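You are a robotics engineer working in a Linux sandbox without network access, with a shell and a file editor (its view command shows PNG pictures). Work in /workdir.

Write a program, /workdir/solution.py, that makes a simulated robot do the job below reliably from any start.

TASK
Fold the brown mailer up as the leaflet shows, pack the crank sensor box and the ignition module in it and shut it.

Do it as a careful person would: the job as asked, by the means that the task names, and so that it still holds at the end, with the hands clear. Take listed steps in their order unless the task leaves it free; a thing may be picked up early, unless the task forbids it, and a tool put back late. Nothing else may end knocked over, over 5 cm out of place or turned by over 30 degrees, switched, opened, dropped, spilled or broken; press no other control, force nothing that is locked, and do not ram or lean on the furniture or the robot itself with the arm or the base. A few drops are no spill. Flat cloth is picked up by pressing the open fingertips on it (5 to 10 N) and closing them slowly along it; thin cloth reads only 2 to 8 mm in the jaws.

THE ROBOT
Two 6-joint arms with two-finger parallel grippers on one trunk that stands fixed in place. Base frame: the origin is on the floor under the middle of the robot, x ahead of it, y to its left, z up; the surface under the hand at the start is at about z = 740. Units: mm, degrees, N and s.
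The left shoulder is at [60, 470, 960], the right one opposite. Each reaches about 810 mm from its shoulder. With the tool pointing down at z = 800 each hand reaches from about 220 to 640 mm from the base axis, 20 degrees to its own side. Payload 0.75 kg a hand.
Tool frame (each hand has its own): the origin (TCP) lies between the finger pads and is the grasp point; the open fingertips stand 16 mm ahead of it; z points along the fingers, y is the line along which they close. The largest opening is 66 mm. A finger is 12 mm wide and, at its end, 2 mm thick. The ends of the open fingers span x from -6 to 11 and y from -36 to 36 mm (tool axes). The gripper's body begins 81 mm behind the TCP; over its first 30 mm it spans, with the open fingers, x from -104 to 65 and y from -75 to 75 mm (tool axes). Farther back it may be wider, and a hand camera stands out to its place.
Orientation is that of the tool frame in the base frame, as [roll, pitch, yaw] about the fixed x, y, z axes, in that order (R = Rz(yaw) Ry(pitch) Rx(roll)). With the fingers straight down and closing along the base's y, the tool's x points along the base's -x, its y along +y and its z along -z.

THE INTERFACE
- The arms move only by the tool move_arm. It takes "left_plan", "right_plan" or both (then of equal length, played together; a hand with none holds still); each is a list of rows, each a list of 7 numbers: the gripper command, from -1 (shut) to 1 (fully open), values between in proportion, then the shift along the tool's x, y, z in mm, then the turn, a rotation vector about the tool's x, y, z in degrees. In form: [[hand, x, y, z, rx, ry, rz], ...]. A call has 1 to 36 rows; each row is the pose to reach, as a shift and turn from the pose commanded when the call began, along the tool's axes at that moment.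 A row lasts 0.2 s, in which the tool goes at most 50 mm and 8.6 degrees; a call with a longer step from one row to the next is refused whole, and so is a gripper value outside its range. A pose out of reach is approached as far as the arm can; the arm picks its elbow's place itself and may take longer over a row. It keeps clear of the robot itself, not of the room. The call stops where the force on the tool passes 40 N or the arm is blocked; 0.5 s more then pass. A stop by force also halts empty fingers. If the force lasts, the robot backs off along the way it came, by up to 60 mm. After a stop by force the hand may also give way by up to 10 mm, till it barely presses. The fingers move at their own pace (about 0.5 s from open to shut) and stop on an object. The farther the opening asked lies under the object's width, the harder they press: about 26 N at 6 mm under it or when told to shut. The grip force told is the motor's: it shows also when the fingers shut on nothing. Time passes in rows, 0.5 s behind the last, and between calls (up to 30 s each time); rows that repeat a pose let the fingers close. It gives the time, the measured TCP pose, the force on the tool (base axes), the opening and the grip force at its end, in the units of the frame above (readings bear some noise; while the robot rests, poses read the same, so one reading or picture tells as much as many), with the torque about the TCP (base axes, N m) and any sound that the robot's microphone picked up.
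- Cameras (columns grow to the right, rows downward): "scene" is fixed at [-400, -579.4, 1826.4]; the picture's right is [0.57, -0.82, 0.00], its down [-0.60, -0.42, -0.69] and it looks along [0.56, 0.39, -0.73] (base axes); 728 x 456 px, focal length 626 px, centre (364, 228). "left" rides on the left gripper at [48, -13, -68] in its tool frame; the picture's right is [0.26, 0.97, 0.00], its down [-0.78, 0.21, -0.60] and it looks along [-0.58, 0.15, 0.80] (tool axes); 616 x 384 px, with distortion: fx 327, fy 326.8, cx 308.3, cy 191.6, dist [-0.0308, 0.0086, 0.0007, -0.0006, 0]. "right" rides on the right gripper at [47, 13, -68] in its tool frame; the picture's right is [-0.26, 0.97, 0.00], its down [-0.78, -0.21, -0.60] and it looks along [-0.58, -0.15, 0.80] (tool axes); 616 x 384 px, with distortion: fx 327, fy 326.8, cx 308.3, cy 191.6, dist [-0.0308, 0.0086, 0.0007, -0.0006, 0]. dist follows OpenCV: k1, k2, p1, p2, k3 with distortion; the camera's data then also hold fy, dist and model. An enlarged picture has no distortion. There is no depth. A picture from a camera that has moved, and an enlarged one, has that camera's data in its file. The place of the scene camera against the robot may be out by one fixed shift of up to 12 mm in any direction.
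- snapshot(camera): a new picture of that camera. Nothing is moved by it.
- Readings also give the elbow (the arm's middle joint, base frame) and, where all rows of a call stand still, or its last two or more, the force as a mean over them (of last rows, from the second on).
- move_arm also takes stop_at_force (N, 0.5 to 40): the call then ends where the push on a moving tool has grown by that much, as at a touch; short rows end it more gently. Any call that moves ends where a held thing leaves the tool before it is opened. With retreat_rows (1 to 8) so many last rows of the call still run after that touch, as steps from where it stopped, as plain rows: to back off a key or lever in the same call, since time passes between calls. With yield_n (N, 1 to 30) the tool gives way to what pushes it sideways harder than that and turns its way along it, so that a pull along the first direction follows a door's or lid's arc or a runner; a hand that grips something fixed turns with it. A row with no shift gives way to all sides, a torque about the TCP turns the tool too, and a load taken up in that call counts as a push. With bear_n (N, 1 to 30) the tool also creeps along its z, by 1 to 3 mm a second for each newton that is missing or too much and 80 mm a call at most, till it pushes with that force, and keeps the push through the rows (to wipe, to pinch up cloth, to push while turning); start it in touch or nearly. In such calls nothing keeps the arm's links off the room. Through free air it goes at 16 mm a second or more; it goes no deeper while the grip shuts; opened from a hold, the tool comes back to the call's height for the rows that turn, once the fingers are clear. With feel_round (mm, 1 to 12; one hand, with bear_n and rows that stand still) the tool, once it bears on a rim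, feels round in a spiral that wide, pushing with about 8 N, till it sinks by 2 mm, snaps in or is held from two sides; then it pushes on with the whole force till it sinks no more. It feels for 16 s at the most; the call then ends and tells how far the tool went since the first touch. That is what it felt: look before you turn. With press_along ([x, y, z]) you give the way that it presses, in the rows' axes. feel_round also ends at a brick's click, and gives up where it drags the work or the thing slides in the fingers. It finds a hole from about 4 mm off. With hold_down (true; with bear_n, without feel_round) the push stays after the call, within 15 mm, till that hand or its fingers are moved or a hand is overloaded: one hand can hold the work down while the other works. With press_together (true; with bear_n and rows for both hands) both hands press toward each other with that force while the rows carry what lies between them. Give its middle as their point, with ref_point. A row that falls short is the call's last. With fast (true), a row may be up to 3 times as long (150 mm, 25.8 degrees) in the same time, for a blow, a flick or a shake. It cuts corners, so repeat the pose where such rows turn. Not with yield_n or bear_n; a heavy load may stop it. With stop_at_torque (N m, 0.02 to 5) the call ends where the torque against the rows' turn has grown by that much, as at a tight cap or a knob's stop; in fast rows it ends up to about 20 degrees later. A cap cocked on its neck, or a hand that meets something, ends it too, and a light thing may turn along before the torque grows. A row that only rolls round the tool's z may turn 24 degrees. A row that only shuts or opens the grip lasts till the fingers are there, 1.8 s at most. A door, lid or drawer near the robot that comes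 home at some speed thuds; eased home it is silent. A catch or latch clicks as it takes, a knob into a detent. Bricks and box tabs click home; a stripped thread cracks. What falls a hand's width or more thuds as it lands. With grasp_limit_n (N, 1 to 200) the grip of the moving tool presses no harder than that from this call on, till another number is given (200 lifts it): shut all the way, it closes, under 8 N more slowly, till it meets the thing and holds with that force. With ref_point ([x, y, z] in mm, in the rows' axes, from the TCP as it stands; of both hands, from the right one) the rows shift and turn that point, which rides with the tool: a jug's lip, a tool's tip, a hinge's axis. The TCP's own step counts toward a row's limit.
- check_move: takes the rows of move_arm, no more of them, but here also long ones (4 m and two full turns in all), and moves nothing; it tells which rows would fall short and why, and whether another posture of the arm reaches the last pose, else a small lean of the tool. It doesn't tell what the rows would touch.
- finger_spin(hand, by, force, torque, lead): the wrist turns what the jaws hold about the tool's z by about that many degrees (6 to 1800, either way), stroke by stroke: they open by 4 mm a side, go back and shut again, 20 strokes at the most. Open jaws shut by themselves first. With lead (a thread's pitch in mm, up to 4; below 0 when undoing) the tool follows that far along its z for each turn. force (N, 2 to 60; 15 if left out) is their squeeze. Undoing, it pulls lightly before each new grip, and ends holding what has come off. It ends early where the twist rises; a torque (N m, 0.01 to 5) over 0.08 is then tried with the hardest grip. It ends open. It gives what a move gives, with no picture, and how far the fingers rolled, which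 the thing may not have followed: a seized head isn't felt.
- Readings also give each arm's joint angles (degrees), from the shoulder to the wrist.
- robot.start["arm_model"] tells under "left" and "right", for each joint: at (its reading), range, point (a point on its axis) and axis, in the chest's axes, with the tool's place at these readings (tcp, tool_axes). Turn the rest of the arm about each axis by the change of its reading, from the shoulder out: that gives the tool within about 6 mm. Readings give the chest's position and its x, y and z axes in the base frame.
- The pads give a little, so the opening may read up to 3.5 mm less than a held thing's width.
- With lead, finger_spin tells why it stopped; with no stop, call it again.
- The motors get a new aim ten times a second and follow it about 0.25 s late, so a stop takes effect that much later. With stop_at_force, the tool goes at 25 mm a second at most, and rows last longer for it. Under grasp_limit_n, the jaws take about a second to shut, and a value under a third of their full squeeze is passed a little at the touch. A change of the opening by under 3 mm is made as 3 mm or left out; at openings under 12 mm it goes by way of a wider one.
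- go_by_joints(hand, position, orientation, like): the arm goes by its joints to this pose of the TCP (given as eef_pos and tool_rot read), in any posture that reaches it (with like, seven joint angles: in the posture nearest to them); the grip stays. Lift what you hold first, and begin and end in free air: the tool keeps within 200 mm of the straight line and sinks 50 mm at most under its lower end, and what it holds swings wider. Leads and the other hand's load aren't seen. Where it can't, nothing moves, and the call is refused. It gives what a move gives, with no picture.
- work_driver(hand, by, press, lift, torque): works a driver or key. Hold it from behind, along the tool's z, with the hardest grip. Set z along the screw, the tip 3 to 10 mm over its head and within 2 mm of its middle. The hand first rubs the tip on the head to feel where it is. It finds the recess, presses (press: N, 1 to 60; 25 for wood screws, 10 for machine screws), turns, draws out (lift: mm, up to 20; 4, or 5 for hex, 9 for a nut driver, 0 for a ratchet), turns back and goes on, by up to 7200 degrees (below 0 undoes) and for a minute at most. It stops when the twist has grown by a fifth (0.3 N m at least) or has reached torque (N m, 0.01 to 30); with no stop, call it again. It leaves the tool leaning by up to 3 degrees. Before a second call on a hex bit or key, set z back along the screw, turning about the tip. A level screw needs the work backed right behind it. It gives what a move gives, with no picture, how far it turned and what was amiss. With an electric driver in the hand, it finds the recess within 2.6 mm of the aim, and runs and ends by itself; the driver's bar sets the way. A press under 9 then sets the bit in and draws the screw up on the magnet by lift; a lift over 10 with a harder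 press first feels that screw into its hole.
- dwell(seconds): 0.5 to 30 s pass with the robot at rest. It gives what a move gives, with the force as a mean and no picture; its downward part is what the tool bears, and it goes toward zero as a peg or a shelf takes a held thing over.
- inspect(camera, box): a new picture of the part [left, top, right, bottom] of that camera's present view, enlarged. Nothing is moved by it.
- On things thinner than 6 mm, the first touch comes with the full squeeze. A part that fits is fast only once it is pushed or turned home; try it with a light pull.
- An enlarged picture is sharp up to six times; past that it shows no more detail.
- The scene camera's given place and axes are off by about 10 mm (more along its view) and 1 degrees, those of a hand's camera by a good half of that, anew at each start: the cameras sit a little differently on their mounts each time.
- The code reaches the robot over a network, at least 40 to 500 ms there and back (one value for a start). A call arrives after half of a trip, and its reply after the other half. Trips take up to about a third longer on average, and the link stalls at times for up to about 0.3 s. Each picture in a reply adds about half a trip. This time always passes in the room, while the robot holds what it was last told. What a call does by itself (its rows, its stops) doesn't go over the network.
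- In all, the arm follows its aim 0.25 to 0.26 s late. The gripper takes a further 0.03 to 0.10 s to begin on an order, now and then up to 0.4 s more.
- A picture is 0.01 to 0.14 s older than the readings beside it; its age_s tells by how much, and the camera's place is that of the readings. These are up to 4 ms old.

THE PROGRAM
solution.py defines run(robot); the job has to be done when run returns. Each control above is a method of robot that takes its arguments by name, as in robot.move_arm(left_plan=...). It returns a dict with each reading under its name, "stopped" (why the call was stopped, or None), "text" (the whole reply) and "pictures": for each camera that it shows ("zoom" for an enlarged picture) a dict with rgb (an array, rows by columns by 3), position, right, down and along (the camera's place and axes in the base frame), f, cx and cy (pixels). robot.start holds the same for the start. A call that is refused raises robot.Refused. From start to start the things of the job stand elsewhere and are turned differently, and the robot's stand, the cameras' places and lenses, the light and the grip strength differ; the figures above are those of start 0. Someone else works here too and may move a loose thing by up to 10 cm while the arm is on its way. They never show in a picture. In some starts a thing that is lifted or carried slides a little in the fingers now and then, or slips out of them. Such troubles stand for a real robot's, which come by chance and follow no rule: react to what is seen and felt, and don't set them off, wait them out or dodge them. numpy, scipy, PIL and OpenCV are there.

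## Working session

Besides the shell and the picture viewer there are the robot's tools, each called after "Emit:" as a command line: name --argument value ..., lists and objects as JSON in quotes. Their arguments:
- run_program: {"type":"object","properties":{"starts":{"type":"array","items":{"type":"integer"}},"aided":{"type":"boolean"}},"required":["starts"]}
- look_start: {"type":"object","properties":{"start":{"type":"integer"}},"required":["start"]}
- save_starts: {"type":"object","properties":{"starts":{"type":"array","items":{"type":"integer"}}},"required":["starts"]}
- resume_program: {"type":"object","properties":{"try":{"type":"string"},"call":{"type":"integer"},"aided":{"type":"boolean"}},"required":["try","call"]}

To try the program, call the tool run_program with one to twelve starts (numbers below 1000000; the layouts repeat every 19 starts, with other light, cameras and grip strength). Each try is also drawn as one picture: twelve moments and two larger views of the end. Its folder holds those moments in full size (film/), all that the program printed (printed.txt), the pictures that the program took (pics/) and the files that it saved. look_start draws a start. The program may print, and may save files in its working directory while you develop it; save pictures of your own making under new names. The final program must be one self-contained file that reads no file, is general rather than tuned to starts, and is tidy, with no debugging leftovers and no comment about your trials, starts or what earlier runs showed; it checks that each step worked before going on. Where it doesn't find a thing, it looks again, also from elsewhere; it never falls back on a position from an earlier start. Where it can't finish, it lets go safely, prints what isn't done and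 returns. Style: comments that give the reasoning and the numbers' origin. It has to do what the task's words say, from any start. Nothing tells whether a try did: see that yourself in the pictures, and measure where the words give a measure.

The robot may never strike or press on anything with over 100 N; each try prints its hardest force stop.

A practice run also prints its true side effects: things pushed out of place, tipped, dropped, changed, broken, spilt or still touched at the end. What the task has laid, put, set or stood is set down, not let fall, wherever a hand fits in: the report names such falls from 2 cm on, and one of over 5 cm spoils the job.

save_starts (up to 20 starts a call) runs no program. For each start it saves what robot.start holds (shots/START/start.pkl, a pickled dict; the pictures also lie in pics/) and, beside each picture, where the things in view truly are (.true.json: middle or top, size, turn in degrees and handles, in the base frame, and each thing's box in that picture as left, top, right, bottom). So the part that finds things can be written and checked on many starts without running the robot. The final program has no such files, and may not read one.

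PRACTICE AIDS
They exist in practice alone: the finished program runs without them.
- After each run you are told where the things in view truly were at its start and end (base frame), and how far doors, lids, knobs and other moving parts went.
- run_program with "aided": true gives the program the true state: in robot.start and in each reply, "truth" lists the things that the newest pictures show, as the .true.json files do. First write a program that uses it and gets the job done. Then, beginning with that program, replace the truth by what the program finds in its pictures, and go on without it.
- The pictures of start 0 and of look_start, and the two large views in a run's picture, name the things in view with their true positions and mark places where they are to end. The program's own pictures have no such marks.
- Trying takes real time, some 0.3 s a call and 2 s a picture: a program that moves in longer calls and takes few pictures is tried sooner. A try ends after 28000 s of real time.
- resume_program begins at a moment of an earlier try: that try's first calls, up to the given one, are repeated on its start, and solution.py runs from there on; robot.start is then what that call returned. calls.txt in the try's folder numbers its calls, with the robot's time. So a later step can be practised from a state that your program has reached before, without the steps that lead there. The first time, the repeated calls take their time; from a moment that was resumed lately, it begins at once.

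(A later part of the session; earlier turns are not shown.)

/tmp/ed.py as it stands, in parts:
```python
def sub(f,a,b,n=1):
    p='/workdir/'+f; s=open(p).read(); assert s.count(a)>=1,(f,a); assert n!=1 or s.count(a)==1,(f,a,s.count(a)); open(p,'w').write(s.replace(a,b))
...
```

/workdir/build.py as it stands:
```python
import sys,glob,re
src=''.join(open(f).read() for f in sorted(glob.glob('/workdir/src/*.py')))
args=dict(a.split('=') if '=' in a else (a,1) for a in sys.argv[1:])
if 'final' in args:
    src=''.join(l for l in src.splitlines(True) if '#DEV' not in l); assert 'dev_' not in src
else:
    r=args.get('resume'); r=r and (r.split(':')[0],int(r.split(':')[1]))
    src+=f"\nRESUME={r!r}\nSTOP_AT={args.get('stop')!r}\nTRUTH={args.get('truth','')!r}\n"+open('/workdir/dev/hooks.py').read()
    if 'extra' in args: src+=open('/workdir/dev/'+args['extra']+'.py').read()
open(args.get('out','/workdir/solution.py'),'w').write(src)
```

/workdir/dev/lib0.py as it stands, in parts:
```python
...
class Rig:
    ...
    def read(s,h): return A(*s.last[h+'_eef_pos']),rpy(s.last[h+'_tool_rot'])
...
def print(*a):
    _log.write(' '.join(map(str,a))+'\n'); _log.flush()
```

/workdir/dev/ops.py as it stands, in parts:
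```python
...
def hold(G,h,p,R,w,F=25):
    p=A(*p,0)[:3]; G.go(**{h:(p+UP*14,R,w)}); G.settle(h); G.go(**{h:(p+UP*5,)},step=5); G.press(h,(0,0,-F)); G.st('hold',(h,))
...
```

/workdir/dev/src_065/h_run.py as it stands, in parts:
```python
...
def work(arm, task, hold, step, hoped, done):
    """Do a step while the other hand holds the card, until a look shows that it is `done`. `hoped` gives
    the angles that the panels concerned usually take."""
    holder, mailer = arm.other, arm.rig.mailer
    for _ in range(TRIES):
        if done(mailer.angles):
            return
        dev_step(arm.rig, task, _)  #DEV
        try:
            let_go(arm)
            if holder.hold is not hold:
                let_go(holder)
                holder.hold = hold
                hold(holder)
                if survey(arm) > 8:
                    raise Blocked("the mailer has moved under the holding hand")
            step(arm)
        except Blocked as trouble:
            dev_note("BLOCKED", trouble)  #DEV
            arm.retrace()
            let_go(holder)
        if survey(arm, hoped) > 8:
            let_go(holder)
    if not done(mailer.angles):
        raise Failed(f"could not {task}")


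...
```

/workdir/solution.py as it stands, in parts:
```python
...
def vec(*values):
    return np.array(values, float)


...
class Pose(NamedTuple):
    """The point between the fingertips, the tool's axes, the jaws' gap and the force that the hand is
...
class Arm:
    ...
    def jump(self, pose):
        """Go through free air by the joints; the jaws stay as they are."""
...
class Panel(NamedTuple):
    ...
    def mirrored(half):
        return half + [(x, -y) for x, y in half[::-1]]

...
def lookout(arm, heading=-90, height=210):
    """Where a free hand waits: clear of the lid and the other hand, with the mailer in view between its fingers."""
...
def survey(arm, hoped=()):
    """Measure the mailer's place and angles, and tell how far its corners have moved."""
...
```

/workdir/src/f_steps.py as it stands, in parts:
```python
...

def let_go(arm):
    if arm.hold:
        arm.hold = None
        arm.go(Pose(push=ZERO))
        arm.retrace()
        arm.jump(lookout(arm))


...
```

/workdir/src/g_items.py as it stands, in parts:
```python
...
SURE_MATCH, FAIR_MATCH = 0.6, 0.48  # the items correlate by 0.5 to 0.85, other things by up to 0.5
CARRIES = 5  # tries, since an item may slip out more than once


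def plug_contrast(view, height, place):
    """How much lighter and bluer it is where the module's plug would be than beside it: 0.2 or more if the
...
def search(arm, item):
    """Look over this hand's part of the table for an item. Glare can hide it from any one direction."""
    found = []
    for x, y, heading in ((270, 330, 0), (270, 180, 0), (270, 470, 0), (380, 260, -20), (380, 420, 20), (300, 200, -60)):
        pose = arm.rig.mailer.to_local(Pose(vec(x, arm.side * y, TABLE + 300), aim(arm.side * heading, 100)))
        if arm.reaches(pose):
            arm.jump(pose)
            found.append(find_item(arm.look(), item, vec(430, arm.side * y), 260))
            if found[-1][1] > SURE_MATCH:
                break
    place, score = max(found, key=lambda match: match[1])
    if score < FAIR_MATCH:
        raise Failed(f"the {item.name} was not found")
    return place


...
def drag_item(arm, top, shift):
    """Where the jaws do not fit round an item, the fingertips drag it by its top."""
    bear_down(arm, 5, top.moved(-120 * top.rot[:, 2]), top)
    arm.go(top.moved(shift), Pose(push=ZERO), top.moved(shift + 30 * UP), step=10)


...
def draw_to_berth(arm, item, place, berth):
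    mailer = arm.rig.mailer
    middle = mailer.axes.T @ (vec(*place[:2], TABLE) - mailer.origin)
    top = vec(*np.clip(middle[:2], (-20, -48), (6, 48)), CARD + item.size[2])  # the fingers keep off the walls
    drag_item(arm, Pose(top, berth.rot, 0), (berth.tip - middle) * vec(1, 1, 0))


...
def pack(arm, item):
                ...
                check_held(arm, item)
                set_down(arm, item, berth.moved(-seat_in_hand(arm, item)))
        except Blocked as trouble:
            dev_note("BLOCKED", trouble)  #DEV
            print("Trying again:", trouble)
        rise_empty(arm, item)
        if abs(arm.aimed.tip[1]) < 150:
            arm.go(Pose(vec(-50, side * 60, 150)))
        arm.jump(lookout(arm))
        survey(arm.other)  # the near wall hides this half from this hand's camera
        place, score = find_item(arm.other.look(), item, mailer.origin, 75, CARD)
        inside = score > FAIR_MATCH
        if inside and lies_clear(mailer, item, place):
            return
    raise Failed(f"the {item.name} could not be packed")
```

```bash
cd /workdir && cat > /tmp/e.py <<'EOF'
exec(open('dev/ed.py').read())
sub('src/f_steps.py','''def let_go(arm):
''','''def take_hold(arm, hold):
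    let_go(arm)
    arm.hold = hold
    hold(arm)


def let_go(arm):
''')
sub('src/h_run.py','''                let_go(holder)
                holder.hold = hold
                hold(holder)
''','''                take_hold(holder, hold)
''')
sub('src/g_items.py','''    drag_item(arm, Pose(top, berth.rot, 0), (berth.tip - middle) * vec(1, 1, 0))
''','''    take_hold(arm.other, hold_near_wall)
    drag_item(arm, Pose(top, berth.rot, 0), (berth.tip - middle) * vec(1, 1, 0))
''')
sub('src/g_items.py','''        arm.jump(lookout(arm))
        survey(arm.other)  # the near''','''        arm.jump(lookout(arm))
        let_go(arm.other)
        survey(arm.other)  # the near''')
EOF
python3 /tmp/e.py && python3 build.py resume=065_start72:436 stop=fold_flaps extra=x_drop && python3 -c "import ast;ast.parse(open('solution.py').read())"
```

```text
(no output)
```

Emit:
resume_program --try "065_start72" --call 436 --aided true

```text
start 72: the program ran to its end; ended at 903 s after 94 calls; force stops 0; side effects: pk sensor was dropped, not set down; pk module was dropped, not set down; crank sensor box was let fall 7 cm into its place; ignition module was let fall 5 cm into its place; picture: runs/068_start72/film.png
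truly, at the start (base frame, mm): brown mailer middle [306.0, -51.0, 741.0], turned -96.0 degrees; crank sensor box middle [461.0, -374.0, 749.0], turned -118.0 degrees; brown mailer inside top [310.0, -51.0, 743.0], turned -96.0 degrees; ignition module middle [339.0, 277.0, 748.0], turned -137.0 degrees; brown mailer left outer wall middle [319.0, 73.0, 741.0], turned to -0.0 degrees (shut 90.0, open 0.0); brown mailer left wall top middle [323.0, 108.0, 741.0], turned to 0.0 degrees (shut 90.0, open 0.0); brown mailer left back ear middle [402.0, 53.0, 741.0], turned to 0.0 degrees (shut 90.0, open 0.0); brown mailer left inner wall middle [327.0, 142.0, 741.0], turned to 0.0 degrees (shut 90.0, open 0.0); brown mailer right back ear middle [377.0, -173.0, 741.0], turned to 0.0 degrees (shut 90.0, open 0.0); brown mailer right wall top middle [288.0, -210.0, 741.0], turned to 0.0 degrees (shut 90.0, open 0.0); brown mailer right inner wall middle [284.0, -244.0, 741.0], turned to 0.0 degrees (shut 90.0, open 0.0); brown mailer right outer wall middle [292.0, -175.0, 741.0], turned to -0.0 degrees (shut 90.0, open 0.0); brown mailer left front ear middle [235.0, 71.0, 741.0], turned to -0.0 degrees (shut 90.0, open 0.0); brown mailer right lid wing middle [463.0, -174.0, 741.0], turned to 0.0 degrees (shut 90.0, open 0.0); brown mailer back wall middle [391.0, -60.0, 741.0], turned to -0.0 degrees (shut 90.0, open 0.0); brown mailer left lid wing middle [486.0, 35.0, 741.0], turned to 0.0 degrees (shut 90.0, open 0.0)
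truly, at the end (base frame, mm): brown mailer middle [409.0, -2.0, 741.0], turned -92.0 degrees; crank sensor box middle [410.0, -34.0, 752.0], turned 178.0 degrees; brown mailer inside top [413.0, -3.0, 743.0], turned -92.0 degrees; ignition module middle [416.0, 30.0, 751.0], turned -172.0 degrees; brown mailer right lid wing middle [461.0, -109.0, 857.0], turned to -0.0 degrees (shut 90.0, open 0.0); brown mailer left lid wing middle [468.0, 101.0, 857.0], turned to -0.7 degrees (shut 90.0, open 0.0); brown mailer left wall top middle [412.0, 88.0, 805.0], turned to 81.0 degrees (shut 90.0, open 0.0); brown mailer right wall top middle [406.0, -93.0, 805.0], turned to 79.8 degrees (shut 90.0, open 0.0); brown mailer left outer wall middle [412.0, 91.0, 773.0], turned to 89.6 degrees (shut 90.0, open 0.0); brown mailer tuck flap middle [466.0, -4.0, 937.0], turned to 0.1 degrees (shut 90.0, open 0.0); brown mailer right outer wall middle [406.0, -96.0, 773.0], turned to 89.6 degrees (shut 90.0, open 0.0); brown mailer left inner wall middle [411.0, 84.0, 775.0], turned to 98.3 degrees (shut 90.0, open 0.0); brown mailer left front ear middle [381.0, 88.0, 772.0], turned to 89.5 degrees (shut 90.0, open 0.0); brown mailer right inner wall middle [406.0, -89.0, 775.0], turned to 99.4 degrees (shut 90.0, open 0.0); brown mailer right front ear middle [376.0, -92.0, 772.0], turned to 89.5 degrees (shut 90.0, open 0.0); brown mailer left back ear middle [442.0, 87.0, 772.0], turned to 89.5 degrees (shut 90.0, open 0.0)
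truly, parts that move: brown mailer left outer wall turns from 90 (shut) to 0 (open) degrees: -0 at the start, -0 to 90 on the way, 89.6 at the end; brown mailer left wall top turns from 90 (shut) to 0 (open) degrees: 0 at the start, 0 to 81 on the way, 81 at the end; brown mailer left back ear turns from 90 (shut) to 0 (open) degrees: 0 at the start, 0 to 89.5 on the way, 89.5 at the end; brown mailer left inner wall turns from 90 (shut) to 0 (open) degrees: 0 at the start, 0 to 98.3 on the way, 98.3 at the end; brown mailer right back ear turns from 90 (shut) to 0 (open) degrees: 0 at the start, 0 to 89.5 on the way, 89.5 at the end; brown mailer right wall top turns from 90 (shut) to 0 (open) degrees: 0 at the start, 0 to 79.8 on the way, 79.8 at the end; brown mailer right inner wall turns from 90 (shut) to 0 (open) degrees: 0 at the start, 0 to 99.4 on the way, 99.4 at the end; brown mailer right outer wall turns from 90 (shut) to 0 (open) degrees: -0 at the start, -0 to 89.7 on the way, 89.6 at the end
Trying again: test drop
Trying again: test drop
The mailer is folded, packed and shut.
```

```bash
cd /workdir && cat runs/068_start72/log.txt | cut -c1-200
```

```text
pack ignition module (436, 779s)
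  [438] ignit [531.5 362.5 196. ] 0.56 err [-2.1 -1.7  1. ] z748
  [440] ignit [531.5 363.5 195. ] 0.70 err [-2.1 -0.7 -0. ] z748
  [443] ignit [533. 361. 195.] 0.72 err [-0.6 -3.2 -0. ] z748
  [448] ignit [533. 361. 195.] 0.77 err [-0.6 -3.2 -0. ] z748
  [454] q0.25  err [ 1.9  0.8 -0.5]  LWT=86(81) RWT=86(80)
BLOCKED test drop
  [463] q0.26  err [ 1.7  1.2 -0.5]  LWT=86(81) RWT=86(80) RIW=94(99)
  [464] ignit [405.3  50.8 188. ] 0.64 err [-1.4  1.7 -1. ] z751
   lies -52.0 35.0 22.0 83.0
  [482] q0.26    LWT=86(81) RWT=86(80) RIW=94(99)
  [483] ignit [415.1  29.6 188. ] 0.66 err [-1.6  0.5 -0. ] z751
   lies -41.0 46.0 1.0 62.0
pack crank sensor box (483, 840s)
  [485] crank [ 536.5 -363.5  165. ] 0.65 err [ 0.5  1.3 -0. ] z749
  [488] crank [ 539. -362.  165.] 0.83 err [ 3.   2.8 -0. ] z749
  [493] crank [ 540. -363.  165.] 0.69 err [ 4.   1.8 -0. ] z749
  [499] q0.32  err [2.4 0.4 0.3]  LWT=86(81) RWT=86(80) RIW=94(99)
BLOCKED test drop
  [508] q0.30    LWT=86(81) RWT=86(80) RIW=94(99)
  [509] crank [402.9 -46.8 179. ] 0.62 err [0.  0.1 2. ] z752
   lies -53.0 37.0 -68.0 -20.0
  [529] q0.31    LWT=86(81) RWT=86(80) RIW=94(99)
  [530] crank [410.6 -39.3  -2. ] 0.63 err [ -0.2  -4.4 180. ] z752
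   lies -44.0 46.0 -60.0 -12.0
END calls 530 t 902.3 cpu 6 FW=89 BW=89 LFE=90 LBE=90 LOW=90 LWT=86 LIW=94 RFE=90 RBE=90 ROW=90 RWT=86 RIW=94
```

View /workdir/runs/068_start72/film.png

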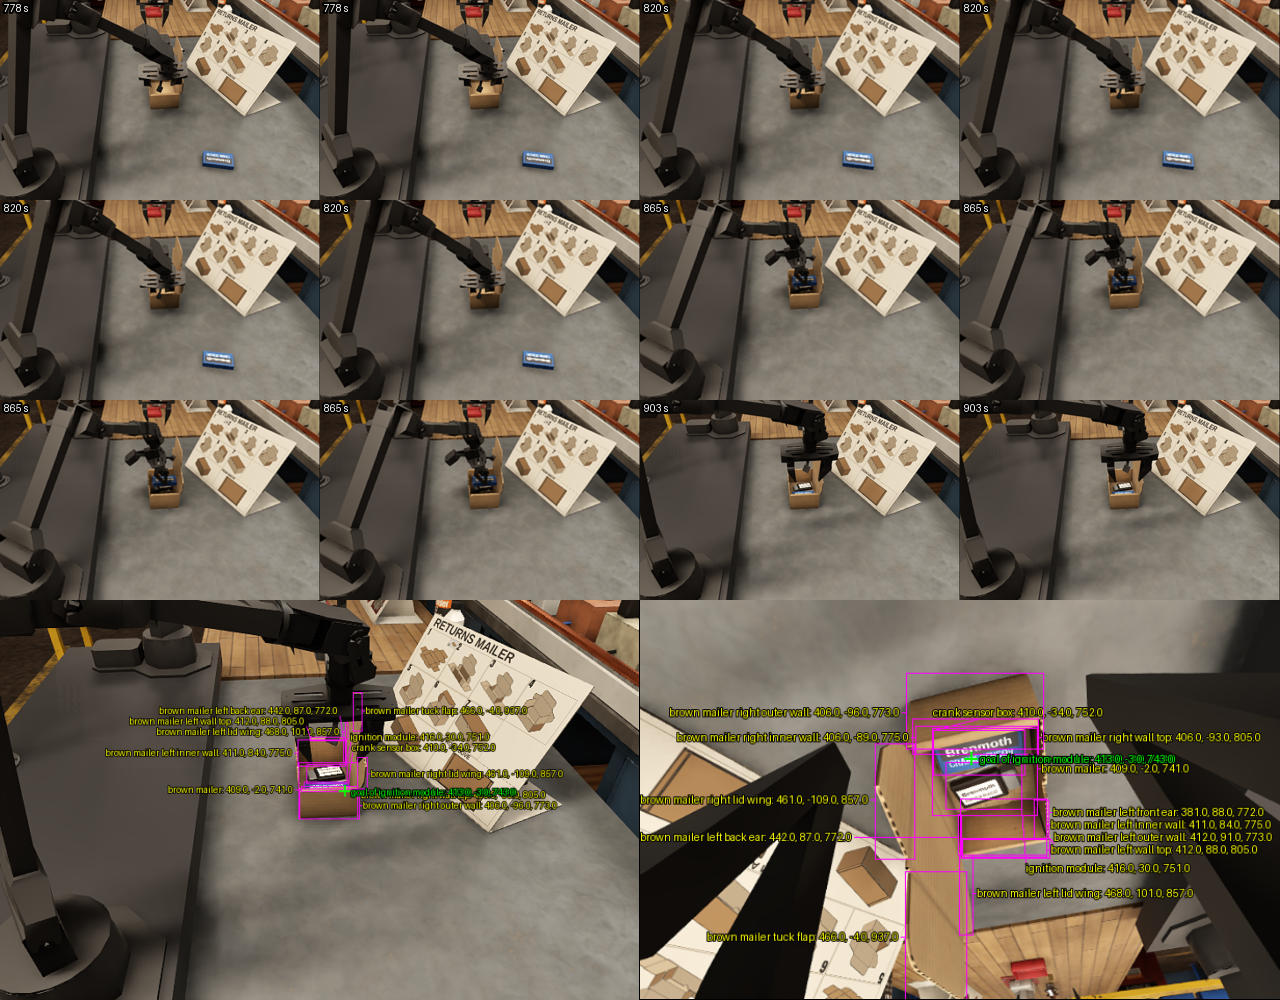

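```bash
cd /workdir && cat src/d_vision.py
```

```text
# ------------------------------------------------------------------------------------------ vision

def camera_pose(picture):
    axes = np.column_stack([picture["right"], picture["down"], picture["along"]])
    return vec(*picture["position"]), Rotation.from_matrix(axes).as_matrix()


TAN = 0.15  # red over blue, relative to the brightness: 0 on the table, about 0.3 on card, in shade too
DARK = 50  # the arms are darker than this

FINGER = ((16, (-1.6, 8.3), (0, 1.6)), (-52, (-27, 30), (6, 31)))  # sections: z, and x and y from the jaw's face


class View:
    """A picture from a hand camera, with the joint angles at which it was taken."""

    def __init__(self, arm, picture):
        self.arm, self.lens, self.gap = arm, picture, arm.gap
        position, axes = camera_pose(picture)
        rot = axes @ arm.mount[1].T
        self.q = arm.read_joints((position - rot @ arm.mount[0], rot))
        self.rgb = cv2.GaussianBlur(picture["rgb"] / arm.cast, (0, 0), 0.7)
        self.light = self.rgb.mean(2)
        self.tan = (self.rgb[..., 0] - self.rgb[..., 2]) / (self.light + 20)
        self.tan += ramp(self.light, (210, 240), (0, 0.16))  # overexposed card loses that much of its colour
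        self.shade = np.log(self.light + 10)
        self.fingers = self.cover_fingers()
        arms = self.fingers | (self.light < DARK) & (self.tan < 0.35)
        self.card = np.where(arms, 0.0, np.sign(self.tan - TAN))  # 1 on card, -1 off it, 0 where that is hidden
        dev_view(self)  #DEV

    def cover_fingers(self):
        """Where the hand's own fingers are in the picture, with a margin."""
        tcp, rot = chain(self.arm.side, self.q + self.arm.errors[:6])[:2]
        cover = np.zeros(self.light.shape, np.uint8)
        for jaw in SIDES:
            corners = [(x, jaw * (self.gap / 2 + y), z) for z, xs, ys in FINGER for x in xs for y in ys]
            pixels = self.project(self.camera(), tcp + vec(*corners) @ rot.T)
            cv2.fillConvexPoly(cover, cv2.convexHull(np.int32(pixels)), 1)
        return cv2.dilate(cover, np.ones((13, 13))) > 0

    def camera(self, errors=None):
        """The camera's place and axes in the base frame, with the arm's errors taken out."""
        errors = self.arm.errors if errors is None else errors
        tcp, rot = chain(self.arm.side, self.q + errors[:6])[:2]
        return tcp + rot @ (self.arm.mount[0] + errors[6:9]), rot @ from_rotvec(errors[9:]) @ self.arm.mount[1]

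    def project(self, camera, points):
        local = (points - camera[0]) @ camera[1]
        depth = np.maximum(local[..., 2], 5)
        x, y = local[..., 0] / depth, local[..., 1] / depth
        k1, k2, p1, p2, _ = self.lens["dist"]
        r2 = np.minimum(x * x + y * y, 3)
        scale = 1 + k1 * r2 + k2 * r2 * r2
        x, y = (x * scale + 2 * p1 * x * y + p2 * (r2 + 2 * x * x), y * scale + p1 * (r2 + 2 * y * y) + 2 * p2 * x * y)
        return np.stack([self.lens["cx"] + self.lens["f"] * x, self.lens["cy"] + self.lens["fy"] * y], -1)

    def shows(self, pixels):
        return np.all((pixels > 1) & (pixels < vec(*self.light.shape[::-1]) - 1), -1)

    def free(self, pixels):
        return self.shows(pixels) & (sample(np.float32(self.fingers), pixels) == 0)

    def edge_normals(self, camera, points, along, outward):
        """Pixels of edge points, and unit vectors across the edges that point outward in the picture."""
        pixels = self.project(camera, points)
        tangent = self.project(camera, points + along) - pixels
        across = tangent[:, ::-1] * vec(1, -1) / (norm(tangent, axis=1)[:, None] + 1e-9)
        return pixels, across * np.sign(((self.project(camera, points + outward) - pixels) * across).sum(1))[:, None]

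    def from_above(self, centre, half, cell, height):
        """The pixel of each cell in a level square grid round `centre`; rows run along x."""
        offsets = np.arange(-half, half + cell / 2, cell)
        x, y = np.meshgrid(centre[0] + offsets, centre[1] + offsets, indexing="ij")
        return self.project(self.camera(), np.stack([x, y, np.full_like(x, TABLE + height)], -1))


def sample(image, pixels):
    """The image's values between its pixels; 0 outside it."""
    return map_coordinates(image, [pixels[..., 1] - 0.5, pixels[..., 0] - 0.5], order=1)


def balance_white(arm):
    """The cameras' colour casts differ by as much as card does from the table, so take the table as grey."""
    view = arm.look()
    pixels = view.from_above(arm.rig.mailer.origin, 280, 8, 0)
    x, y = np.int32(pixels[view.shows(pixels) & (sample(view.light, pixels) > DARK + 10)]).T
    bluest = view.tan[y, x] < np.percentile(view.tan[y, x], 40)  # the blank covers about half of this area
    grey = view.rgb[y, x][bluest].mean(0)
    arm.cast = arm.cast * grey / grey.mean()


def best_match(evidence, stencil, cell, yaws, area=None):
    """Shift from the grid's middle, yaw and score of the best fit of a stencil turned about its middle. With
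    the `area` that the stencil covers, the score is relative to the strength of the evidence there."""
    def slid(image, over, yaw):
        middle = (over.shape[0] - 1) / 2
        turned = cv2.warpAffine(over, cv2.getRotationMatrix2D((middle, middle), float(yaw), 1), over.shape)
        return cv2.matchTemplate(np.float32(image), turned, cv2.TM_CCORR)

    best = (-np.inf,)
    for yaw in yaws:
        scores = slid(evidence, stencil, yaw)
        if area is not None:
            scores /= np.sqrt(slid(evidence ** 2 + 0.08 ** 2, area, yaw))  # the table's own mottle is that strong
        peak = np.unravel_index(scores.argmax(), scores.shape)
        best = max(best, (float(scores[peak]), *((vec(*peak) - (vec(*scores.shape) - 1) / 2) * cell), yaw))
    return vec(*best[1:]), best[0]


def spot_blank(view, centre, reach, yaws):
    """Rough place of the flat blank and the share of it that is seen: card inside its outline, none round it."""
    cell, radius = 4.0, 312.0
    inside = np.zeros((int(2 * radius / cell) + 1,) * 2, np.uint8)
    for panel in PANELS.values():
        cv2.fillPoly(inside, [np.int32(np.round((panel.corners[:, ::-1] + radius) / cell))], 1)
    stencil = np.float32(2.0 * inside - cv2.dilate(inside, np.ones((15, 15))))
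    pixels = view.from_above(centre, radius + reach, cell, CARD)
    found, score = best_match(sample(view.card, pixels), stencil, cell, yaws)
    return found + vec(*centre[:2], 0), score / np.abs(stencil).sum()


def fit_blank(view, place):
    """The camera's pose relative to the flat blank from the blank's outline, and the weights of its six
    numbers; None if too little of the outline is seen."""
    points, normals = OUTLINE
    position, axes = view.camera()
    back = rz(-place[2])
    first = camera = back @ (position - vec(*place[:2], TABLE)), back @ axes
    for reach in (25, 15, 8, 5, 3, 3):  # pixels searched across the edge
        pixels, across = view.edge_normals(camera, points, np.cross(normals, UP), normals)
        steps = np.arange(-reach - 3, reach + 3.1, 0.5)
        line = pixels[:, None] + steps[None, :, None] * across[:, None]
        tan, light, shown = sample(view.tan, line), sample(view.light, line), view.shows(line)
        card_ends = (shown[:, :-12] & shown[:, 12:] & (tan[:, :-12] > TAN) & (tan[:, 12:] < tan[:, :-12] - 0.08)
                     & (light[:, :-12] > 90) & (light[:, 12:] > 45))
        drop = light[:, 4:-8] - light[:, 8:-4]
        offsets, strength = strongest(drop, steps[6:-6], card_ends)
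        good = strength > 8
        if good.sum() < 40:
            return None
        seen = (pixels + offsets[:, None] * across)[good]

        def miss(change):
            moved = camera[0] + change[:3], from_rotvec(change[3:]) @ camera[1]
            return ((view.project(moved, points[good]) - seen) * across[good]).sum(1)

        for _ in range(4):
            drift = np.r_[camera[0] - first[0], to_rotvec(camera[1] @ first[1].T)]
            spread = vec(15, 15, 15, 5, 5, 5) / (3 if reach > 5 else 1)
            change, weights, misses = robust_step(miss, drift, spread, max(0.5, reach / 5))
            camera = camera[0] + change[:3], from_rotvec(change[3:]) @ camera[1]
    if np.sum(np.abs(misses) < 1) < max(40, 0.7 * len(misses)):
        return None
    # Neighbouring edge points err alike, and the gears have play: trust the fit less than its points suggest.
    doubt = 20 * np.linalg.inv(weights) + np.diag(vec(0.5, 0.5, 0.5, 0.1, 0.1, 0.1) ** 2)
    dev_flat(view, camera, seen, misses)  #DEV
    return camera, np.linalg.cholesky(np.linalg.inv(doubt)).T


def strongest(response, steps, allowed=True):
    """Along each row: the place of the strongest allowed response, near ones preferred, and its strength."""
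    rows, allowed = np.arange(len(response)), np.broadcast_to(allowed, response.shape)
    peak = np.argmax(response * allowed * (1 - 0.3 * np.abs(steps) / steps[-1]), 1)
    inner = np.clip(peak, 1, len(steps) - 2)
    before, at, after = (response[rows, inner + k] for k in (-1, 0, 1))
    between = np.clip(0.5 * (before - after) / np.minimum(before - 2 * at + after, -1e-6), -1, 1)
    return steps[peak] + between * (steps[1] - steps[0]), at * allowed[rows, peak] * (peak == inner)


def robust_step(miss, drift, spread, noise):
    """One Gauss-Newton step that plays down outliers. The unknowns stand `drift` off their expected values,
    which are good to `spread`. Gives the step, the unknowns' weight matrix and the misses."""
    misses = miss(np.zeros(len(drift)))
    slopes = np.column_stack([(miss(0.01 * unit) - misses) / 0.01 for unit in np.eye(len(drift))])
    trust = 1 / (noise ** 2 + misses ** 2)
    weights = slopes.T @ (slopes * trust[:, None]) + np.diag(spread ** -2.0)
    return -np.linalg.solve(weights, slopes.T @ (trust * misses) + drift / spread ** 2), weights, misses


def adjust(rig, sightings, touches):
    """Find both arms' errors and the blank's place from sightings of it and from the joint angles at which
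    fingertips touched it. Gives the worst disagreement of a sighting, in standard deviations."""
    expected = np.repeat(vec(3, 3, 5, 0.8), 3)  # sizes of the errors, from the robot's description

    def misses(unknown):
        errors = {1: unknown[3:15], -1: unknown[15:]}
        back, result = rz(-unknown[2]), [errors[side] / expected for side in SIDES]
        for view, (seen, weights) in sightings:
            position, axes = view.camera(errors[view.arm.side])
            result.append(weights @ np.r_[back @ (position - vec(*unknown[:2], TABLE)) - seen[0],
                                          to_rotvec(back @ axes @ seen[1].T)])
        for side, q in touches:
            tcp, rot = chain(side, q + errors[side][:6])[:2]
            result.append([((tcp + rot @ TIP)[2] - TABLE - PRESSED_CARD) / 0.3])
        return np.concatenate(result)

    fit = least_squares(misses, np.r_[rig.mailer.place, rig.left.errors, rig.right.errors], method="lm")
    rig.mailer.place, rig.left.errors, rig.right.errors = np.split(fit.x, (3, 15))
    return norm(fit.fun[24:24 + 6 * len(sightings)].reshape(-1, 6), axis=1).max()
```

```bash
cd /workdir && cp -r src dev/src_068 && python3 dev/dry2.py 12 fast=1 2>&1 | tail -15; python3 build.py final && wc solution.py && awk 'length>120{print FILENAME": "FNR": "length}' solution.py; python3 -m pyflakes solution.py 2>&1 | head; grep -n -i "truth\|open(\|pickle\|start [0-9]\|trial\|debug" solution.py
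```

```text
The mailer is folded, packed and shut.
12 calls 563 t 1021
LIFT THE WING | r fin/table 4@12:115
CREASE THE FRONT WALL | r fin/table 4@12:130
RAISE THE BACK WALL | r fin/table 4@12:148
RAISE THE RIGHT SIDE | HANDS r.tip 15@12:323
RAISE THE LEFT SIDE | HANDS r.rail 15@12:392
FOLD THE TUCK FLAP | HANDS r.rail 24@12:492 | HANDS r.cam 23@12:492
FOLD THE LEFT WING | HANDS r.rail 25@12:504
 1922 11622 89699 solution.py
solution.py: 1604: 121
python3.13: No module named pyflakes
```

```bash
cd /workdir && cat > /tmp/e.py <<'EOF'
exec(open('dev/ed.py').read())
sub('src/g_items.py','''    for x, y, heading in ((270, 330, 0), (270, 180, 0), (270, 470, 0), (380, 260, -20), (380, 420, 20), (300, 200, -60)):
''','''    for x, y, heading in SEARCH_VIEWS:
''')
sub('src/g_items.py','''CARRIES = 5  # tries, since an item may slip out more than once
''','''CARRIES = 5  # tries, since an item may slip out more than once
# The left hand's x, y and heading for views that together cover its part of the table; the right's are mirrored.
SEARCH_VIEWS = ((270, 330, 0), (270, 180, 0), (270, 470, 0), (380, 260, -20), (380, 420, 20), (300, 200, -60))
''')
EOF
python3 /tmp/e.py && python3 dev/dry2.py 12 fast=1 2>&1 | head -2; python3 build.py final && awk 'length>120{print FILENAME": "FNR": "length}' solution.py
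python3 - <<'EOF'
import ast,re,builtins
s=open('/workdir/solution.py').read(); t=ast.parse(s)
defs=[n.name for n in ast.walk(t) if isinstance(n,(ast.FunctionDef,ast.ClassDef))]
tops=[x.id for n in t.body if isinstance(n,ast.Assign) for tg in n.targets for x in ast.walk(tg) if isinstance(x,ast.Name)]
for d in defs+tops:
    if len(re.findall(r'\b'+d+r'\b',s))<2: print('unused',d)
EOF
md5sum solution.py
```

```text
The mailer is folded, packed and shut.
12 calls 563 t 1021
54e2a0a0a4adf4d7101d5c284489c7ea  solution.py
```

Emit:
run_program --starts '[190,191,192,193,194,195,196,197,198,199]'

```text
start 190: the program ran to its end; ended at 1237 s after 662 calls; force stops 0; side effects: none; picture: runs/069_start190/film.png
truly, at the start (base frame, mm): brown mailer middle [309.0, -155.0, 741.0], turned -57.0 degrees; crank sensor box middle [351.0, -497.0, 749.0], turned -80.0 degrees; brown mailer inside top [312.0, -153.0, 743.0], turned -57.0 degrees; ignition module middle [356.0, 252.0, 748.0], turned 79.0 degrees; brown mailer left lid wing middle [394.0, 25.0, 741.0], turned to 0.0 degrees (shut 90.0, open 0.0); brown mailer left back ear middle [317.0, -14.0, 741.0], turned to 0.0 degrees (shut 90.0, open 0.0); brown mailer lid middle [451.0, -63.0, 741.0], turned to -0.0 degrees (shut 90.0, open 0.0); brown mailer right inner wall middle [415.0, -318.0, 741.0], turned to 0.0 degrees (shut 90.0, open 0.0); brown mailer left outer wall middle [241.0, -51.0, 741.0], turned to -0.0 degrees (shut 90.0, open 0.0); brown mailer back wall middle [381.0, -109.0, 741.0], turned to -0.0 degrees (shut 90.0, open 0.0); brown mailer left wall top middle [222.0, -21.0, 741.0], turned to 0.0 degrees (shut 90.0, open 0.0); brown mailer right wall top middle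 [396.0, -290.0, 741.0], turned to 0.0 degrees (shut 90.0, open 0.0); brown mailer right front ear middle [300.0, -297.0, 741.0], turned to -0.0 degrees (shut 90.0, open 0.0); brown mailer left inner wall middle [203.0, 7.0, 741.0], turned to 0.0 degrees (shut 90.0, open 0.0); brown mailer right outer wall middle [377.0, -260.0, 741.0], turned to -0.0 degrees (shut 90.0, open 0.0); brown mailer tuck flap middle [518.0, -20.0, 741.0], turned to -0.0 degrees (shut 90.0, open 0.0)
truly, at the end (base frame, mm): brown mailer middle [407.0, -2.0, 741.0], turned -90.0 degrees; crank sensor box middle [414.0, -33.0, 752.0], turned 0.0 degrees; brown mailer inside top [411.0, -2.0, 743.0], turned -90.0 degrees; ignition module middle [411.0, 27.0, 751.0], turned 179.0 degrees; brown mailer left wall top middle [407.0, 88.0, 805.0], turned to 89.9 degrees (shut 90.0, open 0.0); brown mailer right wall top middle [407.0, -92.0, 805.0], turned to 88.9 degrees (shut 90.0, open 0.0); brown mailer left outer wall middle [407.0, 92.0, 773.0], turned to 89.6 degrees (shut 90.0, open 0.0); brown mailer right outer wall middle [407.0, -95.0, 773.0], turned to 89.6 degrees (shut 90.0, open 0.0); brown mailer left inner wall middle [407.0, 85.0, 774.0], turned to 89.5 degrees (shut 90.0, open 0.0); brown mailer right inner wall middle [407.0, -88.0, 774.0], turned to 90.4 degrees (shut 90.0, open 0.0); brown mailer left lid wing middle [408.0, 80.0, 779.0], turned to 91.1 degrees (shut 90.0, open 0.0); brown mailer right lid wing middle [408.0, -83.0, 779.0], turned to 91.2 degrees (shut 90.0, open 0.0); brown mailer lid middle [407.0, -2.0, 802.0], turned to 91.5 degrees (shut 90.0, open 0.0); brown mailer tuck flap middle [356.0, -2.0, 772.0], turned to 88.1 degrees (shut 90.0, open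 0.0); brown mailer front wall middle [353.0, -2.0, 773.0], turned to 89.3 degrees (shut 90.0, open 0.0); brown mailer back wall middle [460.0, -2.0, 773.0], turned to 91.0 degrees (shut 90.0, open 0.0)
truly, parts that move: brown mailer left lid wing turns from 90 (shut) to 0 (open) degrees: 0 at the start, -7.6 to 155 on the way, 91.1 at the end; brown mailer left back ear turns from 90 (shut) to 0 (open) degrees: 0 at the start, -30.4 to 155.8 on the way, 89.5 at the end; brown mailer lid turns from 90 (shut) to 0 (open) degrees: -0 at the start, -1.7 to 91.5 on the way, 91.5 at the end; brown mailer right inner wall turns from 90 (shut) to 0 (open) degrees: 0 at the start, 0 to 112.3 on the way, 90.4 at the end; brown mailer left outer wall turns from 90 (shut) to 0 (open) degrees: -0 at the start, -0.7 to 90.4 on the way, 89.6 at the end; brown mailer back wall turns from 90 (shut) to 0 (open) degrees: -0 at the start, -0 to 148.9 on the way, 91 at the end; brown mailer left wall top turns from 90 (shut) to 0 (open) degrees: 0 at the start, -0.2 to 99.1 on the way, 89.9 at the end; brown mailer right wall top turns from 90 (shut) to 0 (open) degrees: 0 at the start, -0.2 to 98.7 on the way, 88.9 at the end
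Trying again: the crank sensor box is not in the hand
The mailer is folded, packed and shut.

start 191: the program ran to its end; ended at 1226 s after 613 calls; force stops 0; side effects: none; picture: runs/069_start191/film.png
truly, at the start (base frame, mm): brown mailer middle [354.0, -11.0, 741.0], turned -97.0 degrees; crank sensor box middle [348.0, -336.0, 749.0], turned 139.0 degrees; brown mailer inside top [358.0, -11.0, 743.0], turned -97.0 degrees; ignition module middle [453.0, 235.0, 750.0], turned -117.0 degrees; brown mailer left wall top middle [372.0, 148.0, 741.0], turned to -0.0 degrees (shut 90.0, open 0.0); brown mailer left outer wall middle [368.0, 114.0, 741.0], turned to -0.0 degrees (shut 90.0, open 0.0); brown mailer left inner wall middle [376.0, 182.0, 741.0], turned to -0.0 degrees (shut 90.0, open 0.0); brown mailer left back ear middle [450.0, 93.0, 741.0], turned to 0.0 degrees (shut 90.0, open 0.0); brown mailer left front ear middle [283.0, 112.0, 742.0], turned to -0.0 degrees (shut 90.0, open 0.0); brown mailer left lid wing middle [534.0, 75.0, 741.0], turned to 0.0 degrees (shut 90.0, open 0.0); brown mailer back wall middle [439.0, -20.0, 741.0], turned to 0.0 degrees (shut 90.0, open 0.0); brown mailer front wall middle [269.0, -1.0, 742.0], turned to -0.0 degrees (shut 90.0, open 0.0); brown mailer right inner wall middle [332.0, -203.0, 741.0], turned to 0.0 degrees (shut 90.0, open 0.0); brown mailer right wall top middle [336.0, -169.0, 741.0], turned to 0.0 degrees (shut 90.0, open 0.0); brown mailer right outer wall middle [340.0, -135.0, 741.0], turned to -0.0 degrees (shut 90.0, open 0.0); brown mailer lid middle [522.0, -30.0, 741.0], turned to -0.0 degrees (shut 90.0, open 0.0)
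truly, at the end (base frame, mm): brown mailer middle [412.0, 1.0, 741.0], turned -91.0 degrees; crank sensor box middle [414.0, -29.0, 752.0], turned -180.0 degrees; brown mailer inside top [416.0, 1.0, 743.0], turned -91.0 degrees; ignition module middle [412.0, 29.0, 751.0], turned -1.0 degrees; brown mailer left wall top middle [413.0, 91.0, 805.0], turned to 88.7 degrees (shut 90.0, open 0.0); brown mailer right wall top middle [410.0, -89.0, 805.0], turned to 88.7 degrees (shut 90.0, open 0.0); brown mailer left outer wall middle [413.0, 95.0, 773.0], turned to 89.6 degrees (shut 90.0, open 0.0); brown mailer right outer wall middle [410.0, -92.0, 773.0], turned to 89.6 degrees (shut 90.0, open 0.0); brown mailer left inner wall middle [413.0, 88.0, 774.0], turned to 90.7 degrees (shut 90.0, open 0.0); brown mailer right inner wall middle [410.0, -85.0, 774.0], turned to 90.6 degrees (shut 90.0, open 0.0); brown mailer left lid wing middle [414.0, 83.0, 779.0], turned to 90.2 degrees (shut 90.0, open 0.0); brown mailer right lid wing middle [411.0, -80.0, 779.0], turned to 90.9 degrees (shut 90.0, open 0.0); brown mailer lid middle [412.0, 1.0, 802.0], turned to 91.5 degrees (shut 90.0, open 0.0); brown mailer tuck flap middle [360.0, 2.0, 772.0], turned to 88.1 degrees (shut 90.0, open 0.0); brown mailer front wall middle [357.0, 2.0, 773.0], turned to 89.3 degrees (shut 90.0, open 0.0); brown mailer back wall middle [465.0, 0.0, 773.0], turned to 91.0 degrees (shut 90.0, open 0.0)
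truly, parts that move: brown mailer left wall top turns from 90 (shut) to 0 (open) degrees: -0 at the start, -0.2 to 99.1 on the way, 88.7 at the end; brown mailer left outer wall turns from 90 (shut) to 0 (open) degrees: -0 at the start, -0.6 to 90.4 on the way, 89.6 at the end; brown mailer left inner wall turns from 90 (shut) to 0 (open) degrees: -0 at the start, -0 to 110.2 on the way, 90.7 at the end; brown mailer left back ear turns from 90 (shut) to 0 (open) degrees: 0 at the start, -47.5 to 155.8 on the way, 89.5 at the end; brown mailer left front ear turns from 90 (shut) to 0 (open) degrees: -0 at the start, -24.5 to 154.2 on the way, 89.5 at the end; brown mailer left lid wing turns from 90 (shut) to 0 (open) degrees: 0 at the start, 0 to 154.2 on the way, 90.2 at the end; brown mailer back wall turns from 90 (shut) to 0 (open) degrees: 0 at the start, 0 to 153 on the way, 91 at the end; brown mailer front wall turns from 90 (shut) to 0 (open) degrees: -0 at the start, -0 to 147 on the way, 89.3 at the end
The mailer is folded, packed and shut.

start 192: the program ran to its end; ended at 1192 s after 620 calls; force stops 0; side effects: none; picture: runs/069_start192/film.png
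truly, at the start (base frame, mm): brown mailer middle [271.0, -79.0, 741.0], turned -88.0 degrees; crank sensor box middle [284.0, -494.0, 749.0], turned -94.0 degrees; brown mailer inside top [275.0, -79.0, 743.0], turned -88.0 degrees; ignition module middle [341.0, 280.0, 748.0], turned 78.0 degrees; brown mailer left back ear middle [352.0, 37.0, 741.0], turned to 0.0 degrees (shut 90.0, open 0.0); brown mailer left outer wall middle [267.0, 46.0, 741.0], turned to -0.0 degrees (shut 90.0, open 0.0); brown mailer left lid wing middle [437.0, 31.0, 741.0], turned to 0.0 degrees (shut 90.0, open 0.0); brown mailer left wall top middle [266.0, 81.0, 741.0], turned to 0.0 degrees (shut 90.0, open 0.0); brown mailer right inner wall middle [276.0, -273.0, 741.0], turned to 0.0 degrees (shut 90.0, open 0.0); brown mailer left inner wall middle [265.0, 115.0, 741.0], turned to 0.0 degrees (shut 90.0, open 0.0); brown mailer right lid wing middle [443.0, -179.0, 741.0], turned to 0.0 degrees (shut 90.0, open 0.0); brown mailer right back ear middle [358.0, -190.0, 741.0], turned to 0.0 degrees (shut 90.0, open 0.0); brown mailer back wall middle [356.0, -76.0, 741.0], turned to -0.0 degrees (shut 90.0, open 0.0); brown mailer right wall top middle [275.0, -239.0, 741.0], turned to 0.0 degrees (shut 90.0, open 0.0); brown mailer lid middle [440.0, -74.0, 741.0], turned to -0.0 degrees (shut 90.0, open 0.0); brown mailer left front ear middle [183.0, 32.0, 741.0], turned to -0.0 degrees (shut 90.0, open 0.0)
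truly, at the end (base frame, mm): brown mailer middle [406.0, -2.0, 741.0], turned -92.0 degrees; crank sensor box middle [408.0, -35.0, 752.0], turned 178.0 degrees; brown mailer inside top [410.0, -2.0, 743.0], turned -92.0 degrees; ignition module middle [415.0, 30.0, 751.0], turned 178.0 degrees; brown mailer right wall top middle [402.0, -92.0, 805.0], turned to 89.0 degrees (shut 90.0, open 0.0); brown mailer left wall top middle [409.0, 88.0, 804.0], turned to 91.7 degrees (shut 90.0, open 0.0); brown mailer right outer wall middle [402.0, -95.0, 773.0], turned to 89.6 degrees (shut 90.0, open 0.0); brown mailer left outer wall middle [410.0, 92.0, 773.0], turned to 89.6 degrees (shut 90.0, open 0.0); brown mailer right inner wall middle [402.0, -88.0, 774.0], turned to 90.4 degrees (shut 90.0, open 0.0); brown mailer right lid wing middle [404.0, -84.0, 779.0], turned to 90.2 degrees (shut 90.0, open 0.0); brown mailer left inner wall middle [409.0, 84.0, 773.0], turned to 87.7 degrees (shut 90.0, open 0.0); brown mailer left lid wing middle [410.0, 80.0, 779.0], turned to 90.8 degrees (shut 90.0, open 0.0); brown mailer lid middle [406.0, -2.0, 802.0], turned to 91.5 degrees (shut 90.0, open 0.0); brown mailer tuck flap middle [355.0, 0.0, 772.0], turned to 88.1 degrees (shut 90.0, open 0.0); brown mailer front wall middle [352.0, 0.0, 773.0], turned to 89.3 degrees (shut 90.0, open 0.0); brown mailer back wall middle [459.0, -4.0, 773.0], turned to 91.0 degrees (shut 90.0, open 0.0)
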